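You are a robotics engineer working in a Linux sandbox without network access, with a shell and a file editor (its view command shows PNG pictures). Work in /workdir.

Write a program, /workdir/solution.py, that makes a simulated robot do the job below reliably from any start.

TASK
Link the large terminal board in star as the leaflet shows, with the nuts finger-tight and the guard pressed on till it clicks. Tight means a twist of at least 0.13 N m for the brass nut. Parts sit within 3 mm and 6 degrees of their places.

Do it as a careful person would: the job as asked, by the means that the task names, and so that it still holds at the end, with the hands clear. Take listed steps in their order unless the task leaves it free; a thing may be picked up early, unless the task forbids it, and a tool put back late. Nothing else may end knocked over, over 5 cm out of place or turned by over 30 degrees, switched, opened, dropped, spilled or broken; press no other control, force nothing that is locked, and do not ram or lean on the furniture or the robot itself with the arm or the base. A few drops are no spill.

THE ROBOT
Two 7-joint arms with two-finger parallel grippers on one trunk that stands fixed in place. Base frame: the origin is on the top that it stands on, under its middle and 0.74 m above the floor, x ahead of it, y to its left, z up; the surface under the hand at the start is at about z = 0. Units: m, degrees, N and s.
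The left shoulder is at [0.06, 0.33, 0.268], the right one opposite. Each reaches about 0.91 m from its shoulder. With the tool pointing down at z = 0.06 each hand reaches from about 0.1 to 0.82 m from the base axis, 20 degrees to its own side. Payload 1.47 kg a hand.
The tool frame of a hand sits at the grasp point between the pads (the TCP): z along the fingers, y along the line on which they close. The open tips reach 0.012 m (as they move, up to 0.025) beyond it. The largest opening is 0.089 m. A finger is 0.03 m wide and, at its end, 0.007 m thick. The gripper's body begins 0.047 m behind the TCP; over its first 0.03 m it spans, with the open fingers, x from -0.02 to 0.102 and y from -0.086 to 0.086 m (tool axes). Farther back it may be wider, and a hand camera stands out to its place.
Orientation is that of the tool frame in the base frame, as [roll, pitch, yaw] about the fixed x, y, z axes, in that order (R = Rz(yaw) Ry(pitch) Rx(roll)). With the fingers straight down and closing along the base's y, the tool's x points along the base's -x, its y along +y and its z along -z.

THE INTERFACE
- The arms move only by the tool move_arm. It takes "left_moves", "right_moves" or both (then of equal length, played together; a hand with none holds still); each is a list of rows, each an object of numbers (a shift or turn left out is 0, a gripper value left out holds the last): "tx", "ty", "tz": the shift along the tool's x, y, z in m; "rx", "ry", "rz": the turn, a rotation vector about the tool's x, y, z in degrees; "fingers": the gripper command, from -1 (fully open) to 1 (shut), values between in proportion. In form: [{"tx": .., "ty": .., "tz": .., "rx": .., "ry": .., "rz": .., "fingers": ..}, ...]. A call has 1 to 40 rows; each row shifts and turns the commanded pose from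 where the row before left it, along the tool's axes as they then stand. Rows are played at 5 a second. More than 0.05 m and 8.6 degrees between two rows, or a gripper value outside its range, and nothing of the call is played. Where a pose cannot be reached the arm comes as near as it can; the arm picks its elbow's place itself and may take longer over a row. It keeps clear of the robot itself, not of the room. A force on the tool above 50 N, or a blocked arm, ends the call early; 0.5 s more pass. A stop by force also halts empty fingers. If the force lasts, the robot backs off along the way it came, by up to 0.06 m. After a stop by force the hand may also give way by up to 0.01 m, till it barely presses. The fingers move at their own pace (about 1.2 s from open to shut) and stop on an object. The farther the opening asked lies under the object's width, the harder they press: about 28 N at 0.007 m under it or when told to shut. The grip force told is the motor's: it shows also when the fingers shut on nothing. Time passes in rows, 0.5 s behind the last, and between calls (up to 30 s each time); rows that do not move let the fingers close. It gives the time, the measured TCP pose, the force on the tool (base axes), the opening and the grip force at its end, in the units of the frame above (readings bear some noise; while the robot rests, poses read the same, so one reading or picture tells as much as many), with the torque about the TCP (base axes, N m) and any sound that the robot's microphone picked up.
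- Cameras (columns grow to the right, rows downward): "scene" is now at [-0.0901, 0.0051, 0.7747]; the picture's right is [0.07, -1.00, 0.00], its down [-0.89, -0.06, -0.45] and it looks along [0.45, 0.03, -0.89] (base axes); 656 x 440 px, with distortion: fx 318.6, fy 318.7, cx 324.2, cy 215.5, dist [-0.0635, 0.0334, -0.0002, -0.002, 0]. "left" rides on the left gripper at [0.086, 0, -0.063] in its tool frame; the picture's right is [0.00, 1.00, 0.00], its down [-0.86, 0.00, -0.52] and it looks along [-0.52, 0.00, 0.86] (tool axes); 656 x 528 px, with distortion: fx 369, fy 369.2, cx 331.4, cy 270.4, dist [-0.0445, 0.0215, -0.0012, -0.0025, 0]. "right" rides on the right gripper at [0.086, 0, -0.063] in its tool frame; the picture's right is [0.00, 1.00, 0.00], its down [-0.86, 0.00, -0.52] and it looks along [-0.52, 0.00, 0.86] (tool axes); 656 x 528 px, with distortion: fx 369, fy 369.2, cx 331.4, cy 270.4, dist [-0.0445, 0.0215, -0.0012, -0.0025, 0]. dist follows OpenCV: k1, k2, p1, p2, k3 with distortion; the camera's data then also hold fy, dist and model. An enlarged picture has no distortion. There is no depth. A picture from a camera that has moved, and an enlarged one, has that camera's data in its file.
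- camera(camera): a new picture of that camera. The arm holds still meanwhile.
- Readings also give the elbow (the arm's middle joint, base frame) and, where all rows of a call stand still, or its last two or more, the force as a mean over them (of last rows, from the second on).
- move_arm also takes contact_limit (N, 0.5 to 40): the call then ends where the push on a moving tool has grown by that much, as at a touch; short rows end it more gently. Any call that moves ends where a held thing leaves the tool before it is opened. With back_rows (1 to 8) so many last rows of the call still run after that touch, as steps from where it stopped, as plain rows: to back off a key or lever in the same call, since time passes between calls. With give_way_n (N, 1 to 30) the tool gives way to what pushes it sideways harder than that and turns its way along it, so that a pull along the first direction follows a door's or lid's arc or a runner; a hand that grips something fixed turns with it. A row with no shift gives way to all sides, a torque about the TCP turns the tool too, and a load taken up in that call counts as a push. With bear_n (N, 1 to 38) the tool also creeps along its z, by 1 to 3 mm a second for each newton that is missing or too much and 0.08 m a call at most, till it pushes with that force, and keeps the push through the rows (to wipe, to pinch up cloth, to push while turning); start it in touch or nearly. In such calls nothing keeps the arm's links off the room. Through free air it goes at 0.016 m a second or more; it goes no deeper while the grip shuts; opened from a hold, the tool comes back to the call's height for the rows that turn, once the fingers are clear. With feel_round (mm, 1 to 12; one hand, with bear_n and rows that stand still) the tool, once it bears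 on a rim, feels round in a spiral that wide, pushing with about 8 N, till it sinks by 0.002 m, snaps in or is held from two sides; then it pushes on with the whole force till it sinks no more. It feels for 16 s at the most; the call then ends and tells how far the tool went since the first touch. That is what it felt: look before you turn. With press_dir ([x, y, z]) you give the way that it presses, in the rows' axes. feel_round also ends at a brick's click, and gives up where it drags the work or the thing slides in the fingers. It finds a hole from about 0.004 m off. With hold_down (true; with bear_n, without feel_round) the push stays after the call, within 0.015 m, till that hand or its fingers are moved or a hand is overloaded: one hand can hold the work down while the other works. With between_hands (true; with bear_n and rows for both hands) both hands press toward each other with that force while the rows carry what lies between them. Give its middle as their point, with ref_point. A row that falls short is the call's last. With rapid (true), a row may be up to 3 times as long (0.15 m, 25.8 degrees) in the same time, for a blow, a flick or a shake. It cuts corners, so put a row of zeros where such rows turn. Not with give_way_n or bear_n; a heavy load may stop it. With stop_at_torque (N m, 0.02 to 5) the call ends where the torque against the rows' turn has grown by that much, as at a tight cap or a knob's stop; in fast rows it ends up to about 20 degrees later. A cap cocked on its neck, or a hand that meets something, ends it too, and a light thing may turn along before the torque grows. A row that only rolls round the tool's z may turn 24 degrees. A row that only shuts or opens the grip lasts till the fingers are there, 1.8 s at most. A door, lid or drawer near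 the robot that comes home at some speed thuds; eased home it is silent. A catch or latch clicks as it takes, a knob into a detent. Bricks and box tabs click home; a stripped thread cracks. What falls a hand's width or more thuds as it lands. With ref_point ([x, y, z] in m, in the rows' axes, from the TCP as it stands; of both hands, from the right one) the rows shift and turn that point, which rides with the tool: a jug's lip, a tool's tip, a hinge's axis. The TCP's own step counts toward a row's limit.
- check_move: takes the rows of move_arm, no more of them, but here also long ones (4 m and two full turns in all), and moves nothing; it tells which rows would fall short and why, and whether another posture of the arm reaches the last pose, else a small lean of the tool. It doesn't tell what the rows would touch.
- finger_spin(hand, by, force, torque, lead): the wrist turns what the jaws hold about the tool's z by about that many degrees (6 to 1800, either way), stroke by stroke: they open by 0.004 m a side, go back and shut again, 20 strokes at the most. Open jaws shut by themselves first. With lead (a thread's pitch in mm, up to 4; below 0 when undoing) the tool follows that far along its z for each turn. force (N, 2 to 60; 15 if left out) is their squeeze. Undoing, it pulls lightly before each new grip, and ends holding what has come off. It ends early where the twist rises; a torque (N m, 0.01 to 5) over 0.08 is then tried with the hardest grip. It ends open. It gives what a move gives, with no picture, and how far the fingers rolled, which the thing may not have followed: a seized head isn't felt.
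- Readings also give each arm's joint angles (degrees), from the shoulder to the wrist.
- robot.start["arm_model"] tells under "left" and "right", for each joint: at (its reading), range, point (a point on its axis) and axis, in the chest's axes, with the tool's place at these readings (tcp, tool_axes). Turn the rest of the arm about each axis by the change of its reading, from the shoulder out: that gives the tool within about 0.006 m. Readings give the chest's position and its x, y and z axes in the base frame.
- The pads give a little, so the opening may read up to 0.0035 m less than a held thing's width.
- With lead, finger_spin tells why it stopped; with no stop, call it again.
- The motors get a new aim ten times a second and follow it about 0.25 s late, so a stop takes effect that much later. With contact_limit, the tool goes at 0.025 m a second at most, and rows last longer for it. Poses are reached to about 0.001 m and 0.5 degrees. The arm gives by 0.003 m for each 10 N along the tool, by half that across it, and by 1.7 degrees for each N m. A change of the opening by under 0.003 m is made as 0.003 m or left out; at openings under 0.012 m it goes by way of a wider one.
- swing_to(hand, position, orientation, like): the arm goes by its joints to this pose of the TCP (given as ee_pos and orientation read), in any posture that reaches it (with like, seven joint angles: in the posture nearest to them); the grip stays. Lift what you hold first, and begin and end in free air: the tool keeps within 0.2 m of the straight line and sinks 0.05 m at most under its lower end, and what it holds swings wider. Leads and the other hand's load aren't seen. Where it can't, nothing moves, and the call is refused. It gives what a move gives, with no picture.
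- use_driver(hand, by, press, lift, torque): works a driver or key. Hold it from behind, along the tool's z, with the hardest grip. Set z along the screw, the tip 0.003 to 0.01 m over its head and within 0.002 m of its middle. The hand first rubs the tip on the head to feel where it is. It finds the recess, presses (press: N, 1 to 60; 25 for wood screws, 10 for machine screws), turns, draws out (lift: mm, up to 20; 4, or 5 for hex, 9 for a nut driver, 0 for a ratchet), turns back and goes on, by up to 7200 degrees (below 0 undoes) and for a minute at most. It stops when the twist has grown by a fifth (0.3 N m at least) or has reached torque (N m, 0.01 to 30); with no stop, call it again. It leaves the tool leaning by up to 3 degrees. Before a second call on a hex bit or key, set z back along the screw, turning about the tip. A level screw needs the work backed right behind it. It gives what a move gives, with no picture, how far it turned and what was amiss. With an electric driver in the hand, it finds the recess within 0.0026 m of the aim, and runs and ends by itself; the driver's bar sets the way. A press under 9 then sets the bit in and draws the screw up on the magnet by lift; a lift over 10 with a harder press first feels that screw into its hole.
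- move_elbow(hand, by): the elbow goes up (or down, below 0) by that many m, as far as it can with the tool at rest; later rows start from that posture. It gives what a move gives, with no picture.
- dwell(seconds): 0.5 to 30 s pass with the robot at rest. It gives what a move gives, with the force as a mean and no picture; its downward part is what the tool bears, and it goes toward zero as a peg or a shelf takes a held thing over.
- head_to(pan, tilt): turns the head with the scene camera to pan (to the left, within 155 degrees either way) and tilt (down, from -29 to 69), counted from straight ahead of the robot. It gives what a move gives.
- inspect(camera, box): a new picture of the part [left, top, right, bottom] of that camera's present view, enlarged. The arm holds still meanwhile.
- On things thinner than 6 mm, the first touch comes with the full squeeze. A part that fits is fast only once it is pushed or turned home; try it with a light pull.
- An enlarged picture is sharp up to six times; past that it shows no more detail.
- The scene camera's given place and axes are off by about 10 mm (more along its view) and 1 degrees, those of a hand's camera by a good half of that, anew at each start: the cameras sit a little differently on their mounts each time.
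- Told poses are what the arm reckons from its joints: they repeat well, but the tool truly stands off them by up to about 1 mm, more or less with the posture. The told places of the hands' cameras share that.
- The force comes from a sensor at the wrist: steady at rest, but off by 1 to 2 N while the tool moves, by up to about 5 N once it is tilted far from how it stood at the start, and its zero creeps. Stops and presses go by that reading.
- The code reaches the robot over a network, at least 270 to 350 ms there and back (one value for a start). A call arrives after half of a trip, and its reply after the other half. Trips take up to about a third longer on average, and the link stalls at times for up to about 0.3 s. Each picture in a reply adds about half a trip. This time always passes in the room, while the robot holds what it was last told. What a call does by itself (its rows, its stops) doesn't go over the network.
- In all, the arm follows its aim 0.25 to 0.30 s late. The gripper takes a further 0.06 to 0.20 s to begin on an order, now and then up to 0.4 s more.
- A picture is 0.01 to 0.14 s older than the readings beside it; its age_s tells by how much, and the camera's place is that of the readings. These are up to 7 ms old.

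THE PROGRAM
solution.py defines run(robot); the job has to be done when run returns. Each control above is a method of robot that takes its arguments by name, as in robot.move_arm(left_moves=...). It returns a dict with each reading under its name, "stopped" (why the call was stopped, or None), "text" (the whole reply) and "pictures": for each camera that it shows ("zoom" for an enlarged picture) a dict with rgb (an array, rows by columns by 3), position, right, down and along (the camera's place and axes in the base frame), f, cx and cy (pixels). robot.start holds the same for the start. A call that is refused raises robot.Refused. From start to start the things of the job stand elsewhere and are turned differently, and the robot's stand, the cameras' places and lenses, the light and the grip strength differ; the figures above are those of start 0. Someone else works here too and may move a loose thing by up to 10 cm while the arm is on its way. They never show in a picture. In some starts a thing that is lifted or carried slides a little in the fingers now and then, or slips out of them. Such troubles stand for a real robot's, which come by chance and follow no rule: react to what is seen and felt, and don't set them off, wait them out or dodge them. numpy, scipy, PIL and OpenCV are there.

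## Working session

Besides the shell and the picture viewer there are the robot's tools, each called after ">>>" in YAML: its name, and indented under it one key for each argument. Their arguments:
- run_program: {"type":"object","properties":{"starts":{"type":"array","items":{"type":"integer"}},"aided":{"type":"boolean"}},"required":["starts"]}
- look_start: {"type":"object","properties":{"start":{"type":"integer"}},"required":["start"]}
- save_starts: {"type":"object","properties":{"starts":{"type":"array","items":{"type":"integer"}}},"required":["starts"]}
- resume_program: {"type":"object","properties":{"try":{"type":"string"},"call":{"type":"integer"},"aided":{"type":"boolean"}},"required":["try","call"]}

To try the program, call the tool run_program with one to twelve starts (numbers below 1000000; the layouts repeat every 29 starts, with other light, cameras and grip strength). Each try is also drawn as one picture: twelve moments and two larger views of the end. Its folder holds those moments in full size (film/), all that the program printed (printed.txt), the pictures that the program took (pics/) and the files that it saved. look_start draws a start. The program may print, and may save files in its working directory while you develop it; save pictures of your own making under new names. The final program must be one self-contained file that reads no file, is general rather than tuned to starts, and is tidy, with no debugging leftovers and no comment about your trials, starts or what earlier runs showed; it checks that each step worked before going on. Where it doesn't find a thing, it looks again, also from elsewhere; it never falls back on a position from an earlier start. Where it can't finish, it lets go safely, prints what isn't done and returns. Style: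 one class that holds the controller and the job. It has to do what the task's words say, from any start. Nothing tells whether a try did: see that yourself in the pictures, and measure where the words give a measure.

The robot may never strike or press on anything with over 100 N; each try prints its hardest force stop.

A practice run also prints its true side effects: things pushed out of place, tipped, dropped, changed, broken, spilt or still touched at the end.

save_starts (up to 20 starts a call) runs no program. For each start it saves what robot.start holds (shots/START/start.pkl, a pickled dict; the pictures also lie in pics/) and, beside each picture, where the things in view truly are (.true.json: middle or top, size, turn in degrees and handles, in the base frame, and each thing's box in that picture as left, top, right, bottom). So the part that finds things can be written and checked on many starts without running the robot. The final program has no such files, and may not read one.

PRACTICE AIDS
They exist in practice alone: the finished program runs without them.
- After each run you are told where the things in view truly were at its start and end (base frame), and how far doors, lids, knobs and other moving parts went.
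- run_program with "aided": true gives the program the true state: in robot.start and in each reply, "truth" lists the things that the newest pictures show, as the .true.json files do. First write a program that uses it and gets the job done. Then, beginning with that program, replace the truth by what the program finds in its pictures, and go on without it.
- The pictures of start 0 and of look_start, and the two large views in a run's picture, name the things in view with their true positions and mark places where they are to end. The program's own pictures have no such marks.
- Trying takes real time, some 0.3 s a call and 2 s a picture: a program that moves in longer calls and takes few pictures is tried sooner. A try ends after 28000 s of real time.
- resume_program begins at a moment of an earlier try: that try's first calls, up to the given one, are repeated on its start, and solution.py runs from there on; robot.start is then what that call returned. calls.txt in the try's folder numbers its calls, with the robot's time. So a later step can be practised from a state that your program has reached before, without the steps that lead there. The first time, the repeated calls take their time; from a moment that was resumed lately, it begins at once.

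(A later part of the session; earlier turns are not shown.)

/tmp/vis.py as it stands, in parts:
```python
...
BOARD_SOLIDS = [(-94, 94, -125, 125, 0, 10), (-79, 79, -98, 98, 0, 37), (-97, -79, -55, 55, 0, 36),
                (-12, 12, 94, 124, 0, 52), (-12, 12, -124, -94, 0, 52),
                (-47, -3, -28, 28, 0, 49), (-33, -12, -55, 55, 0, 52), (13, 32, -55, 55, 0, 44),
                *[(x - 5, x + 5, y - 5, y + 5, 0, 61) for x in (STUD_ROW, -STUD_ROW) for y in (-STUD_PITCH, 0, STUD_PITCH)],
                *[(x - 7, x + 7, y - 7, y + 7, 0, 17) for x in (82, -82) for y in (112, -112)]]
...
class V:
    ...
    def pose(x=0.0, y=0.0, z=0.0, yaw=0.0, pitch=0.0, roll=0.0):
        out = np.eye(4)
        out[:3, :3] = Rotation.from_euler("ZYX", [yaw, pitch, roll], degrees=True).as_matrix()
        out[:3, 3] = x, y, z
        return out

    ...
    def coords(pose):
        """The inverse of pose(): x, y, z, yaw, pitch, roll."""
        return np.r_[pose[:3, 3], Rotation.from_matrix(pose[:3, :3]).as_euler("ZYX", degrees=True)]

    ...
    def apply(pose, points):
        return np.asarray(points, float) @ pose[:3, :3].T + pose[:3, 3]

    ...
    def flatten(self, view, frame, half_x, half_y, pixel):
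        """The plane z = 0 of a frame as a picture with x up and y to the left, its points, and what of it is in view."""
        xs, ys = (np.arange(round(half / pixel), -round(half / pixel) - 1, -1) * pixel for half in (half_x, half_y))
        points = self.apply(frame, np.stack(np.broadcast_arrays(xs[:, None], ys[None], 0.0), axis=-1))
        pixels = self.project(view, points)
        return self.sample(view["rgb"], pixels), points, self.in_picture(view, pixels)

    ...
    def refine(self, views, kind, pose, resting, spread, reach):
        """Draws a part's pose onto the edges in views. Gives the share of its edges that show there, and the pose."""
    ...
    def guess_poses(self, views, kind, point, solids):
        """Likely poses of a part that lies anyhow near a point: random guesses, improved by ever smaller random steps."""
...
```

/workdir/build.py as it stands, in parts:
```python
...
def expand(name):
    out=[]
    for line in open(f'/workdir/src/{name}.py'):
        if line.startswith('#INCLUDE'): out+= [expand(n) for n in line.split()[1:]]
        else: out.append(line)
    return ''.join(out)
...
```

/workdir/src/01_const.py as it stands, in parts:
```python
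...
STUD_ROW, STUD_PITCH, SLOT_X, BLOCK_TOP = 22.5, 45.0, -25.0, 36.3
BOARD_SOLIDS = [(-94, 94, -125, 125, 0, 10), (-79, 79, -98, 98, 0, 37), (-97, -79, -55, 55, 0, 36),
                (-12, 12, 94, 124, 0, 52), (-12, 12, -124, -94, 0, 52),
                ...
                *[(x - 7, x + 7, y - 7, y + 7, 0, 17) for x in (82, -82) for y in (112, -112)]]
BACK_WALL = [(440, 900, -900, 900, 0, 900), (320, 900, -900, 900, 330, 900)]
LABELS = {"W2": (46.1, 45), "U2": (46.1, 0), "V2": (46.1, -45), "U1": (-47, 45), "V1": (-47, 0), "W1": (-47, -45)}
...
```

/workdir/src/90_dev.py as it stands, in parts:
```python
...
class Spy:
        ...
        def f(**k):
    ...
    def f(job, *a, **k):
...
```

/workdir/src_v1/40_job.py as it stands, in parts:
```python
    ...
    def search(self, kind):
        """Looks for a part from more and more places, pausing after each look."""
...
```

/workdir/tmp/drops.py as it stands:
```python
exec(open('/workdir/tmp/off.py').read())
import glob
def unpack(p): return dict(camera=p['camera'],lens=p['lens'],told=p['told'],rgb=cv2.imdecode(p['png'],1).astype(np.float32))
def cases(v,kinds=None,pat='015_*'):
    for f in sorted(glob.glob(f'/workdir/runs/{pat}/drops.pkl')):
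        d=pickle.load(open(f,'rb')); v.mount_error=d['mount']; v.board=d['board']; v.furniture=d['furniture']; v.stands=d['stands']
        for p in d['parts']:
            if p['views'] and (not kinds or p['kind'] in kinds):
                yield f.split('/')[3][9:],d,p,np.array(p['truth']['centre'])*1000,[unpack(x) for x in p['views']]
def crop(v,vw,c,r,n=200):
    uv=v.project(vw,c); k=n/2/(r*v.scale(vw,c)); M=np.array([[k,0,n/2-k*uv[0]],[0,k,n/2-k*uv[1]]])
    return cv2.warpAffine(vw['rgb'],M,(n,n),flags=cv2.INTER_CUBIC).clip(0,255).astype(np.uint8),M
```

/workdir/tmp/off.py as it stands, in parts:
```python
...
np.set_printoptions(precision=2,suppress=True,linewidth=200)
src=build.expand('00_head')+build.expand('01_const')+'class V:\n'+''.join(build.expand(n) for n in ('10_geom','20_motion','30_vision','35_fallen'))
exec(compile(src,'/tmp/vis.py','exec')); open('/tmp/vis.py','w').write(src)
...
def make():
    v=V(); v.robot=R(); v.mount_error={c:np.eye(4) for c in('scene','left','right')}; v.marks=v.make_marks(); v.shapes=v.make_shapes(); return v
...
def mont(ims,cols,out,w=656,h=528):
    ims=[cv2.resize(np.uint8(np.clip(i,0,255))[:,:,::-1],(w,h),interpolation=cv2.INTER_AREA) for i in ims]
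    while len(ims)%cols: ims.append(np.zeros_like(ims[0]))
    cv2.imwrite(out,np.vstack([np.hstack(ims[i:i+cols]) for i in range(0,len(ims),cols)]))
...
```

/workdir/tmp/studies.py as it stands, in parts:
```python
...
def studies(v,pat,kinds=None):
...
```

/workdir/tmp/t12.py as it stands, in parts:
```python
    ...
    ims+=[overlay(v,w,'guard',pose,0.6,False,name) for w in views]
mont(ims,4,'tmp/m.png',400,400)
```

```bash
cd /workdir; cat > tmp/t13.py <<'E'
exec(open('/workdir/tmp/studies.py').read())
v=make(); v.parts=lambda:[]; seen=[]
def per(views,kind,p): return np.array([v.refine([w],kind,p,False,(0.7,0.7,0.7,1,1,1),0.6)[0] for w in views])
for s in studies(v,'01[67]*'):
    if not s['inspect']: continue
    kind=s['kind']; views=s['get']('inspect'); pose=s['pose']; sol=[(v.board,b) for b in BOARD_SOLIDS]
    if pose is not None and any(np.linalg.norm(pose[:3,3]-o)<4 for o in seen): continue
    if pose is None:
        w=s['get']('camera',0,4); pose=max((v.refine(w,kind,g,False,(3,3,3,8,8,8),1.2) for g in v.guess_poses(w,kind,s['point'],sol)),key=lambda f:f[0])[1]
    seen.append(pose[:3,3])
    q,p=v.refine(views,kind,pose,False,(2,2,2,8,8,8),0.8); a=per(views,kind,p)
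    print(s['name'],kind,'tilt',s['tilt'],'joint %.2f'%q,a,'%.2f'%a.mean(),flush=True)
E
python3 tmp/t13.py
```

```text
start13:115 nut tilt None joint 0.54 [0.91 0.8  0.89 0.87] 0.87
start13:183 nut tilt None joint 0.58 [0.89 0.91 0.83 0.88] 0.88
start13:225 nut tilt None joint 0.79 [0.85 0.91 0.8  0.92] 0.87
start13:293 nut tilt None joint 0.83 [0.9  0.91] 0.90
start27:266 barrier tilt None joint 0.51 [0.87 0.65 0.77 0.87] 0.79
start28:195 barrier tilt None joint 0.60 [0.75 0.84 0.85] 0.81
start28:276 barrier tilt None joint 0.47 [0.88 0.71 0.75 0.72] 0.77
start30:72 link tilt 0.0 joint 0.75 [0.87 0.87 0.87 0.9 ] 0.88
start30:142 nut tilt 0.0 joint 0.80 [0.94 0.94 0.93 0.94] 0.94
start30:179 nut tilt 90.0 joint 0.81 [0.88 0.84 0.93 0.87] 0.88
start30:219 nut tilt 0.0 joint 0.82 [0.93 0.88 0.93 0.94] 0.92
start30:363 barrier tilt 38.0 joint 0.53 [0.77 0.85 0.98 0.85] 0.86
start30:403 barrier tilt 0.0 joint 0.49 [0.95 0.91 0.93 0.95] 0.94
start30:523 guard tilt None joint 0.25 [0.28 0.28 0.26 0.35] 0.29
start30:550 guard tilt 0.0 joint 0.51 [0.62 0.68 0.7  0.71] 0.68
start31:81 link tilt 0.0 joint 0.62 [0.91 0.93 0.89 0.91] 0.91
start31:151 nut tilt 90.0 joint 0.49 [0.83 0.51 0.59 0.93] 0.72
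start33:81 link tilt 27.0 joint 0.70 [0.76 0.78 0.86 0.77] 0.79
start34:72 link tilt 180.0 joint 0.42 [0.83 0.79 0.83 0.87] 0.83
start34:112 link tilt 179.0 joint 0.55 [0.88 0.88 0.83 0.85] 0.86
start34:182 nut tilt 0.0 joint 0.48 [0.94 0.93 0.96 0.95] 0.94
start34:219 nut tilt 0.0 joint 0.48 [0.93 0.94 0.95 0.96] 0.94
start34:351 barrier tilt 90.0 joint 0.74 [0.69 0.77 0.96 0.88] 0.83
start34:507 barrier tilt 90.0 joint 0.47 [0.87 0.89 0.97] 0.91
start34:646 guard tilt 90.0 joint 0.64 [0.69 0.65 0.81 0.72] 0.72
start34:681 guard tilt 90.0 joint 0.63 [0.71 0.74 0.81 0.75] 0.75
start34:748 guard tilt 90.0 joint 0.68 [0.8  0.82 0.8  0.74] 0.79
start34:867 guard tilt 90.0 joint 0.61 [0.79 0.83 0.65 0.7 ] 0.74
start36:74 link tilt None joint 0.41 [0.79 0.88 0.82 0.76] 0.81
start37:82 link tilt 0.0 joint 0.72 [0.84 0.74 0.79 0.84] 0.80
start39:72 link tilt 16.0 joint 0.78 [0.82 0.88 0.87 0.85] 0.86
start39:111 link tilt 0.0 joint 0.81 [0.91 0.84 0.91 0.92] 0.89
start39:146 link tilt 18.0 joint 0.53 [0.84 0.79 0.87 0.85] 0.84
start39:216 nut tilt 90.0 joint 0.78 [0.9  0.82 0.9  0.78] 0.85
start40:73 link tilt None joint 0.41 [0.74 0.83 0.83 0.76] 0.79
```

```bash
cd /workdir; cat > tmp/t14.py <<'E'
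exec(open('/workdir/tmp/studies.py').read())
v=make(); v.parts=lambda:[]; seen=[]; n=0
def per(views,kind,p): return np.array([v.refine([w],kind,p,False,(0.7,0.7,0.7,1,1,1),0.6)[0] for w in views])
for s in studies(v,'017*'):
    if not s['inspect'] or s['kind']=='nut' or s['pose'] is None: continue
    if any(np.linalg.norm(s['pose'][:3,3]-o)<4 for o in seen): continue
    seen.append(s['pose'][:3,3]); views=s['get']('inspect'); n+=1
    for kind in (['nut']+[k for k in ('link','barrier','guard') if k!=s['kind']][n%2:n%2+1]):
        if n%2!=int(sys.argv[1]): continue
        G=v.guess_poses(views,kind,s['pose'][:3,3],[(v.board,b) for b in BOARD_SOLIDS])
        q,p=max((v.refine(views,kind,g,False,(3,3,3,8,8,8),1.2) for g in G),key=lambda f:f[0]); a=per(views,kind,p)
        print(s['name'],s['kind'],'as',kind,'joint %.2f'%q,a,'%.2f'%a.mean(),v.coords(np.linalg.inv(v.board)@p).round(),flush=True)
E
(OMP_NUM_THREADS=1 python3 tmp/t14.py 0 > tmp/a.txt & OMP_NUM_THREADS=1 python3 tmp/t14.py 1 > tmp/b.txt; wait); cat tmp/a.txt tmp/b.txt
```

```text
start30:363 barrier as nut joint 0.35 [0.28 0.5  0.48 0.44] 0.42 [-23. -45.  50.  32. -20. 180.]
start30:363 barrier as link joint 0.11 [0.1  0.1  0.17 0.14] 0.13 [  25.  -40.   49. -175.   -5.  117.]
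start30:550 guard as nut joint 0.26 [0.25 0.71 0.06 0.16] 0.30 [-209.  -89.   22.  101.   41.  -92.]
start30:550 guard as link joint 0.24 [0.2  0.1  0.05 0.41] 0.19 [-208.  -83.   21.  -77.   -4. -102.]
start33:81 link as nut joint 0.27 [0.49 0.17 0.17 0.33] 0.29 [ 21.  46.  43. 109. -28. -82.]
start33:81 link as barrier joint 0.24 [0.32 0.3  0.28 0.27] 0.29 [ -70.   72.   37. -124.   14.  153.]
start34:112 link as nut joint 0.30 [0.09 0.16 0.71 0.4 ] 0.34 [ 43. 333.   9.  30.  47. 127.]
start34:112 link as barrier joint 0.19 [0.09 0.08 0.44 0.39] 0.25 [  94.  309.   27.  -17.  -42. -154.]
start34:507 barrier as nut joint 0.31 [0.75 0.03 0.22] 0.33 [ 124. -239.   58.  -84.   -9.  122.]
start34:507 barrier as link joint 0.24 [0.11 0.58 0.08] 0.25 [ 132. -233.   49.   67.  -52. -151.]
start34:681 guard as nut joint 0.31 [0.76 0.17 0.23 0.25] 0.35 [-164. -107.   23.  -41.   66.   -4.]
start34:681 guard as link joint 0.27 [0.72 0.73 0.12 0.18] 0.44 [-151. -101.   23.   52.    1. -114.]
start34:867 guard as nut joint 0.35 [0.21 0.21 0.39 0.69] 0.37 [-249.  -99.   27.   34.   54.   39.]
start34:867 guard as link joint 0.34 [0.19 0.13 0.7  0.66] 0.42 [-233.  -57.   28. -102.   -2.  118.]
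start39:72 link as nut joint 0.77 [0.84 0.87 0.91 0.81] 0.86 [   7.  156.    5. -138.   -0.  179.]
start39:72 link as barrier joint 0.26 [0.38 0.21 0.2  0.27] 0.27 [-11. 144.  22. 157. -24. 106.]
start39:146 link as nut joint 0.36 [0.33 0.33 0.39 0.53] 0.39 [ 24.  43.  47.  40. -86.  43.]
start39:146 link as barrier joint 0.36 [0.61 0.22 0.52 0.35] 0.43 [  79.   15.   33.  -76.   34. -154.]
start30:72 link as nut joint 0.22 [0.28 0.21 0.25 0.23] 0.24 [ -76.  202.   14.  149.   23. -163.]
start30:72 link as guard joint 0.25 [0.25 0.34 0.33 0.27] 0.30 [ -28.  202.   24. -170.   -0.   55.]
start30:403 barrier as nut joint 0.27 [0.75 0.15 0.15 0.12] 0.29 [ 102. -248.   29.  153.   85.   90.]
start30:403 barrier as guard joint 0.09 [0.15 0.16 0.02 0.19] 0.13 [  54. -224.   31.  144.   -8.  137.]
start31:81 link as nut joint 0.52 [0.8  0.64 0.87 0.78] 0.77 [ -86.  149.    5. -119.    0. -179.]
start31:81 link as guard joint 0.19 [0.32 0.07 0.28 0.17] 0.21 [-26. 203.  23. 176.  -0.  75.]
start34:72 link as nut joint 0.28 [0.44 0.24 0.17 0.32] 0.29 [-32. 135.  10.  -8.  17.  48.]
start34:72 link as guard joint 0.17 [0.18 0.23 0.24 0.24] 0.23 [ -18.  191.   33. -102.    0. -104.]
start34:351 barrier as nut joint 0.39 [0.4  0.44 0.42 0.4 ] 0.41 [-25. -46.  46. -83.  18.  88.]
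start34:351 barrier as guard joint 0.11 [0.1  0.14 0.12 0.17] 0.13 [-40.   3.  56.  98.  -3. -93.]
start34:646 guard as nut joint 0.34 [0.74 0.18 0.22 0.31] 0.37 [-143.  -81.   23.   51.    3.   65.]
start34:646 guard as barrier joint 0.25 [0.36 0.21 0.28 0.31] 0.29 [-121.  -89.   28.  -37.   12.  -89.]
start34:748 guard as nut joint 0.36 [0.16 0.41 0.77 0.18] 0.38 [-222. -107.   31.  -23.    4.   53.]
start34:748 guard as barrier joint 0.24 [0.13 0.   0.54 0.34] 0.25 [-108.  -78.   24.   48.   45.  127.]
start37:82 link as nut joint 0.36 [0.74 0.25 0.42 0.14] 0.39 [  1. 143.   8. -62. -86. -26.]
start37:82 link as guard joint 0.13 [0.15 0.2  0.22 0.14] 0.18 [-33.  12.  54. -91.   2. 176.]
start39:111 link as nut joint 0.37 [0.39 0.65 0.17 0.11] 0.33 [-29. 331.   8.  36.  52. -46.]
start39:111 link as guard joint 0.25 [0.18 0.19 0.44 0.35] 0.29 [  40.  330.   27.   -1.   -0. -109.]
```

```bash
cd /workdir; cat > tmp/t15.py <<'E'
exec(open('/workdir/tmp/studies.py').read())
v=make()
for name,d,p,c,views in cases(v):
    l=v.apply(np.linalg.inv(v.board),c)
    if abs(l[0])<100 and abs(l[1])<130: print(name,p['kind'],l.round(),p['truth']['tilt'],end='; ')
s=[s for s in studies(v,'017_start39') if s['name'].endswith(':146')][0]
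ims=[]
for s in studies(v,'017_start39'):
    if s['name'].endswith(':146'):
        for w in s['get']('camera',0,4)[:4:2]:
            im=v.flatten(w,v.board@v.pose(z=37),105,135,0.3)[0].clip(0,255).astype(np.uint8).copy()
            for x in range(-100,101,20): cv2.putText(im,str(x),(2,int((105-x)/0.3)),0,.4,(255,255,0),1); cv2.line(im,(25,int((105-x)/0.3)),(900,int((105-x)/0.3)),(90,90,0),1)
            for y in range(-120,121,20): cv2.putText(im,str(y),(int((135-y)/0.3),12),0,.4,(255,255,0),1); cv2.line(im,(int((135-y)/0.3),14),(int((135-y)/0.3),700),(90,90,0),1)
            ims.append(im)
mont(ims,2,'tmp/m.png',901,701)
E
python3 tmp/t15.py
```

```text
58 nut [24. 81. 21.] 0; 62 barrier [-47. -63.  38.] 90; 63 barrier [ -49. -119.   34.] 0; 65 link [ 3. 83. 22.] 27; 66 link [ 4. 86. 27.] 70; 69 link [-6. 81. 27.] 90; 72 link [-4. 79. 26.] 61; 72 nut [62. 68. 25.] 90; 75 link [-15.  95.  44.] 23; 77 link [-1. 49. 46.] 128; 
```

View /workdir/tmp/m.png

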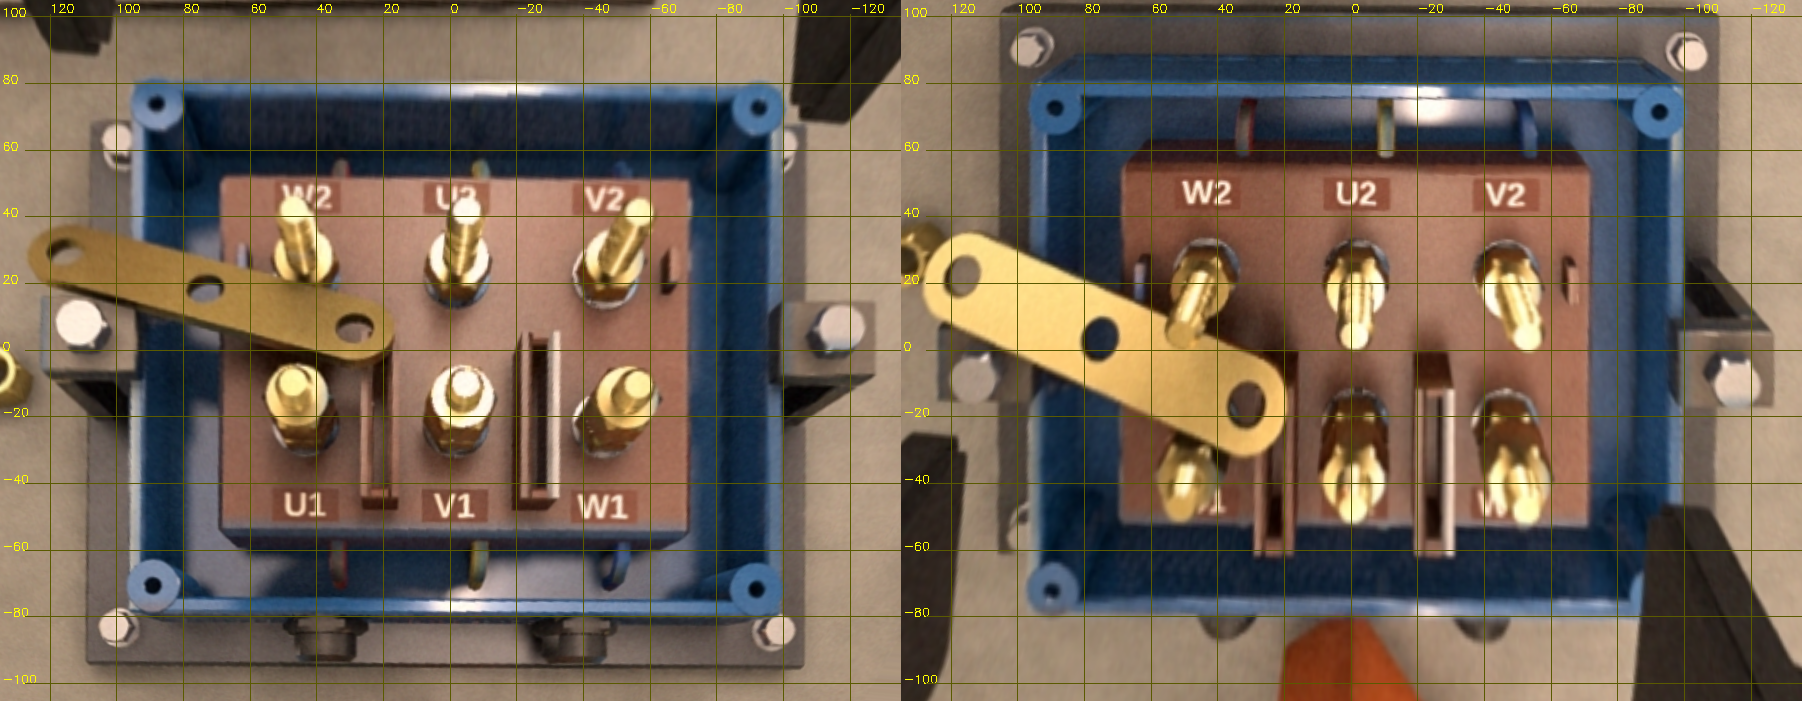

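```bash
cd /workdir; grep -H "check_hold" runs/01[1-7]_*/log.txt | python3 -c "
import sys,re
n=0
for l in sys.stdin:
    m=re.search(r'err \[(.*?)\]',l); mv=re.search(r'moved \[(.*?)\]',l); n+=1
    e=[float(x) for x in m[1].split()] if m else [0]; d=[float(x) for x in mv[1].split()] if mv else [0]
    if max(map(abs,e))>2.2 or max(map(abs,d))>1.5: print(re.sub(r'\s+',' ',l)[5:190])
print(n)"
```

```text
017_start34/log.txt:< check_hold = None moved [-0. 0. 0. 0. 0. 0.] err [-0.6 -2.1 6.1] yaw -0.1 tilt 91 (0.5s) 
52
```

```bash
cd /workdir; grep -hiE "hold|slid" runs/014_start57/log.txt | head -5 | cut -c1-200;  grep -HE "^< (check|see|meas|held|recheck)[a-z_]*" runs/013_start14/log.txt | head -4 | cut -c1-220; grep -HE "^< fit_hold|^< in_hand|^< correct" runs/01[1-4]_*/log.txt | head -3; grep -ohE "^< [a-z_]+" runs/014_*/log.txt | sort | uniq -c
```

```text
< find_hold nut = [  8.    0.  -22.3   0.   -0.    0. ] was [  7.4  -1.1 -22.7  -0.   -0.2  -0.2] err [-0.8  1.3 -0.2] yaw -0.1 tilt 1 (0.7s)
< find_hold nut = [  8.6   0.  -22.1   0.    0.2   0. ] was [  7.8  -0.5 -21.8   0.1   0.1   0.2] err [-0.9  0.7 -0.3] yaw 0.7 tilt 0 (0.9s)
< find_hold nut = [ -0.1   0.  -22.8   0.   -0.1   0. ] was [ -0.4   0.3 -22.7   0.4  -0.2   0.3] err [ 0.2  0.7 -0.5] yaw -0.1 tilt 0 (0.8s)
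< find_hold barrier = [ -1.3   0.  -36.7   0.   14.5   0. ] was [ -2.8  -0.4 -36.2   0.3  15.    0.1] err [-0.5 -0.  -0. ] yaw 0.2 tilt 1 (0.4s)
< find_hold barrier = [  2.4   0.  -44.8   0.   32.1   0. ] was [  0.1  -0.7 -42.1  -0.   28.   -0. ] err [-3.6  0.6 -1.6] yaw -0.1 tilt 1 (0.5s)
     24 < calibrate
     78 < carry
     12 < find_furniture
     79 < find_hold
     78 < fit
     24 < fit_views
     79 < fix_board
     77 < insert
    306 < match
     78 < pick
    189 < plan_grasp
     22 < survey
```

```bash
cd /workdir; grep -H "find_hold" runs/01[1-4]_*/log.txt | python3 -c "
import sys,re
n=0
for l in sys.stdin:
    m=re.search(r'= \[(.*?)\] was \[(.*?)\] err \[(.*?)\]',l); n+=1
    if not m: continue
    a,b,e=[[float(x) for x in g.split()] for g in m.groups()]
    if abs(a[2]-b[2]-e[2])>2.5: print(re.sub(r'\s+',' ',l)[5:190])
print(n)"
```

```text
013_start8/log.txt:< find_hold barrier = [ -1.2 0.6 -32. 0.7 -1.6 0. ] was [ -1.3 0.4 -30.7 0.6 -1.3 0.1] err [1.9 0.5 1.7] yaw 1.1 tilt 1 (0.5s) 
013_start8/log.txt:< find_hold guard = [ -0.4 0. -26.5 -0. 15. 0. ] was [ -0.4 0.1 -26.5 -0.3 15. 0.2] err [ 0.9 -5.7 8.5] yaw -0.3 tilt 44 (0.7s) 
013_start8/log.txt:< find_hold guard = [ -0.4 0. -26.5 0. 15. 0. ] was [ -0.4 0. -26.5 -0. 15. 0. ] err [ 0.5 -3.8 7.6] yaw -0.8 tilt 33 (0.8s) 
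013_start8/log.txt:< find_hold guard = [ -0.4 0. -26.5 0. 15. 0. ] was [ -0.4 0. -26.5 0. 15. 0. ] err [ 0.8 -5.4 5.1] yaw -0.3 tilt 29 (0.9s) 
013_start8/log.txt:< find_hold guard = [ -0.4 0. -26.5 0. 15. -0. ] was [ -0.4 0. -26.5 0. 15. 0. ] err [ 0.3 -6.6 3.9] yaw -1.2 tilt 32 (0.8s) 
014_start10/log.txt:< find_hold barrier = [ -5.5 0. -28.7 0. -12.4 0. ] was [ -2.6 0. -30.7 0. -7.5 0. ] err [ 6.5 -0.1 5.3] yaw 0.1 tilt 7 (0.4s) 
014_start10/log.txt:< find_hold barrier = [ -1.1 0. -30.7 0. -2.4 0. ] was [ -5.5 0. -28.7 0. -12.4 0. ] err [1.8 0. 3.1] yaw -0.0 tilt 11 (0.5s) 
014_start5/log.txt:< find_hold guard = [ -0.6 0. -30.2 0. -1.4 0. ] was [ 0. 0.7 -22.8 -0.2 0.1 -0.2] err [-0.3 0.6 -0.8] yaw 0.3 tilt 0 (0.8s) 
138
```

```bash
cd /workdir; cat > tmp/ed.py <<'E'
def sub(f, a, b):
    f='/workdir/src/'+f+'.py'; s=open(f).read(); assert s.count(a)==1, (f,s.count(a),a); open(f,'w').write(s.replace(a,b))
def redef(f, name, text, upto=None):
    """replace method(s) from def name up to the next def (or def upto)"""
    import re
    f='/workdir/src/'+f+'.py'; s=open(f).read(); i=s.index(f'    def {name}(')
    if upto: j=s.index(f'    def {upto}(')
    else:
        m=re.search(r'\n\n    (def |@|# --)',s[i:]); j=i+m.start()+2 if m else len(s)
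    open(f,'w').write(s[:i]+text.strip('\n')+'\n'+('\n' if j<len(s) else '')+s[j:])
E
python3 - <<'E'
exec(open('/workdir/tmp/ed.py').read())
s=open('src/01_const.py').read() if 'BOARD_SOLIDS = ' in open('src/01_const.py').read() else None
F='01_const' if s else '00_head'; s=open(f'src/{F}.py').read()
i=s.index('BOARD_SOLIDS = '); j=s.index('BACK_WALL')
s=s[:i]+'''BOARD_SOLIDS = [(-94, 94, -125, 125, 0, 10),  # plate
                (-79, 79, -98, 98, 0, 16), (-53, 53, -70, 70, 0, BLOCK_TOP),  # floor of the box, block
                *[(x - 2, x + 2, -98, 98, 0, 38) for x in (77.5, -77.5)],  # walls
                *[(-79, 79, y - 2, y + 2, 0, 38) for y in (96, -96)],
                *[(x - 8, x + 8, y - 8, y + 8, 0, 38) for x in (72, -72) for y in (90, -90)],  # corner posts
                *[(-97, -79, y - 12, y + 12, 0, 36) for y in (41, -41)],  # glands
                *[(-12, 12, y - 15, y + 15, 0, 52) for y in (109, -109)],  # clamps
                *[(x - 7, x + 7, y - 7, y + 7, 0, 17) for x in (82, -82) for y in (112, -112)],  # bolts
                *[(-47, -3, y - 5, y + 5, 0, 49) for y in (STUD_PITCH / 2, -STUD_PITCH / 2)],  # slots
                (-33, -12, -55, 55, 0, 52), (13, 32, -55, 55, 0, 44),  # nuts that are in place
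                *[(x - 5, x + 5, y - 5, y + 5, 0, 61) for x in (STUD_ROW, -STUD_ROW) for y in (-STUD_PITCH, 0, STUD_PITCH)]]
'''+s[j:]
open(f'src/{F}.py','w').write(s)
print(F)
E
grep -n "PARTS = \|GRIPS = " src/0*.py
```

```text
01_const
src/01_const.py:37:PARTS = {
src/01_const.py:51:GRIPS = {
```

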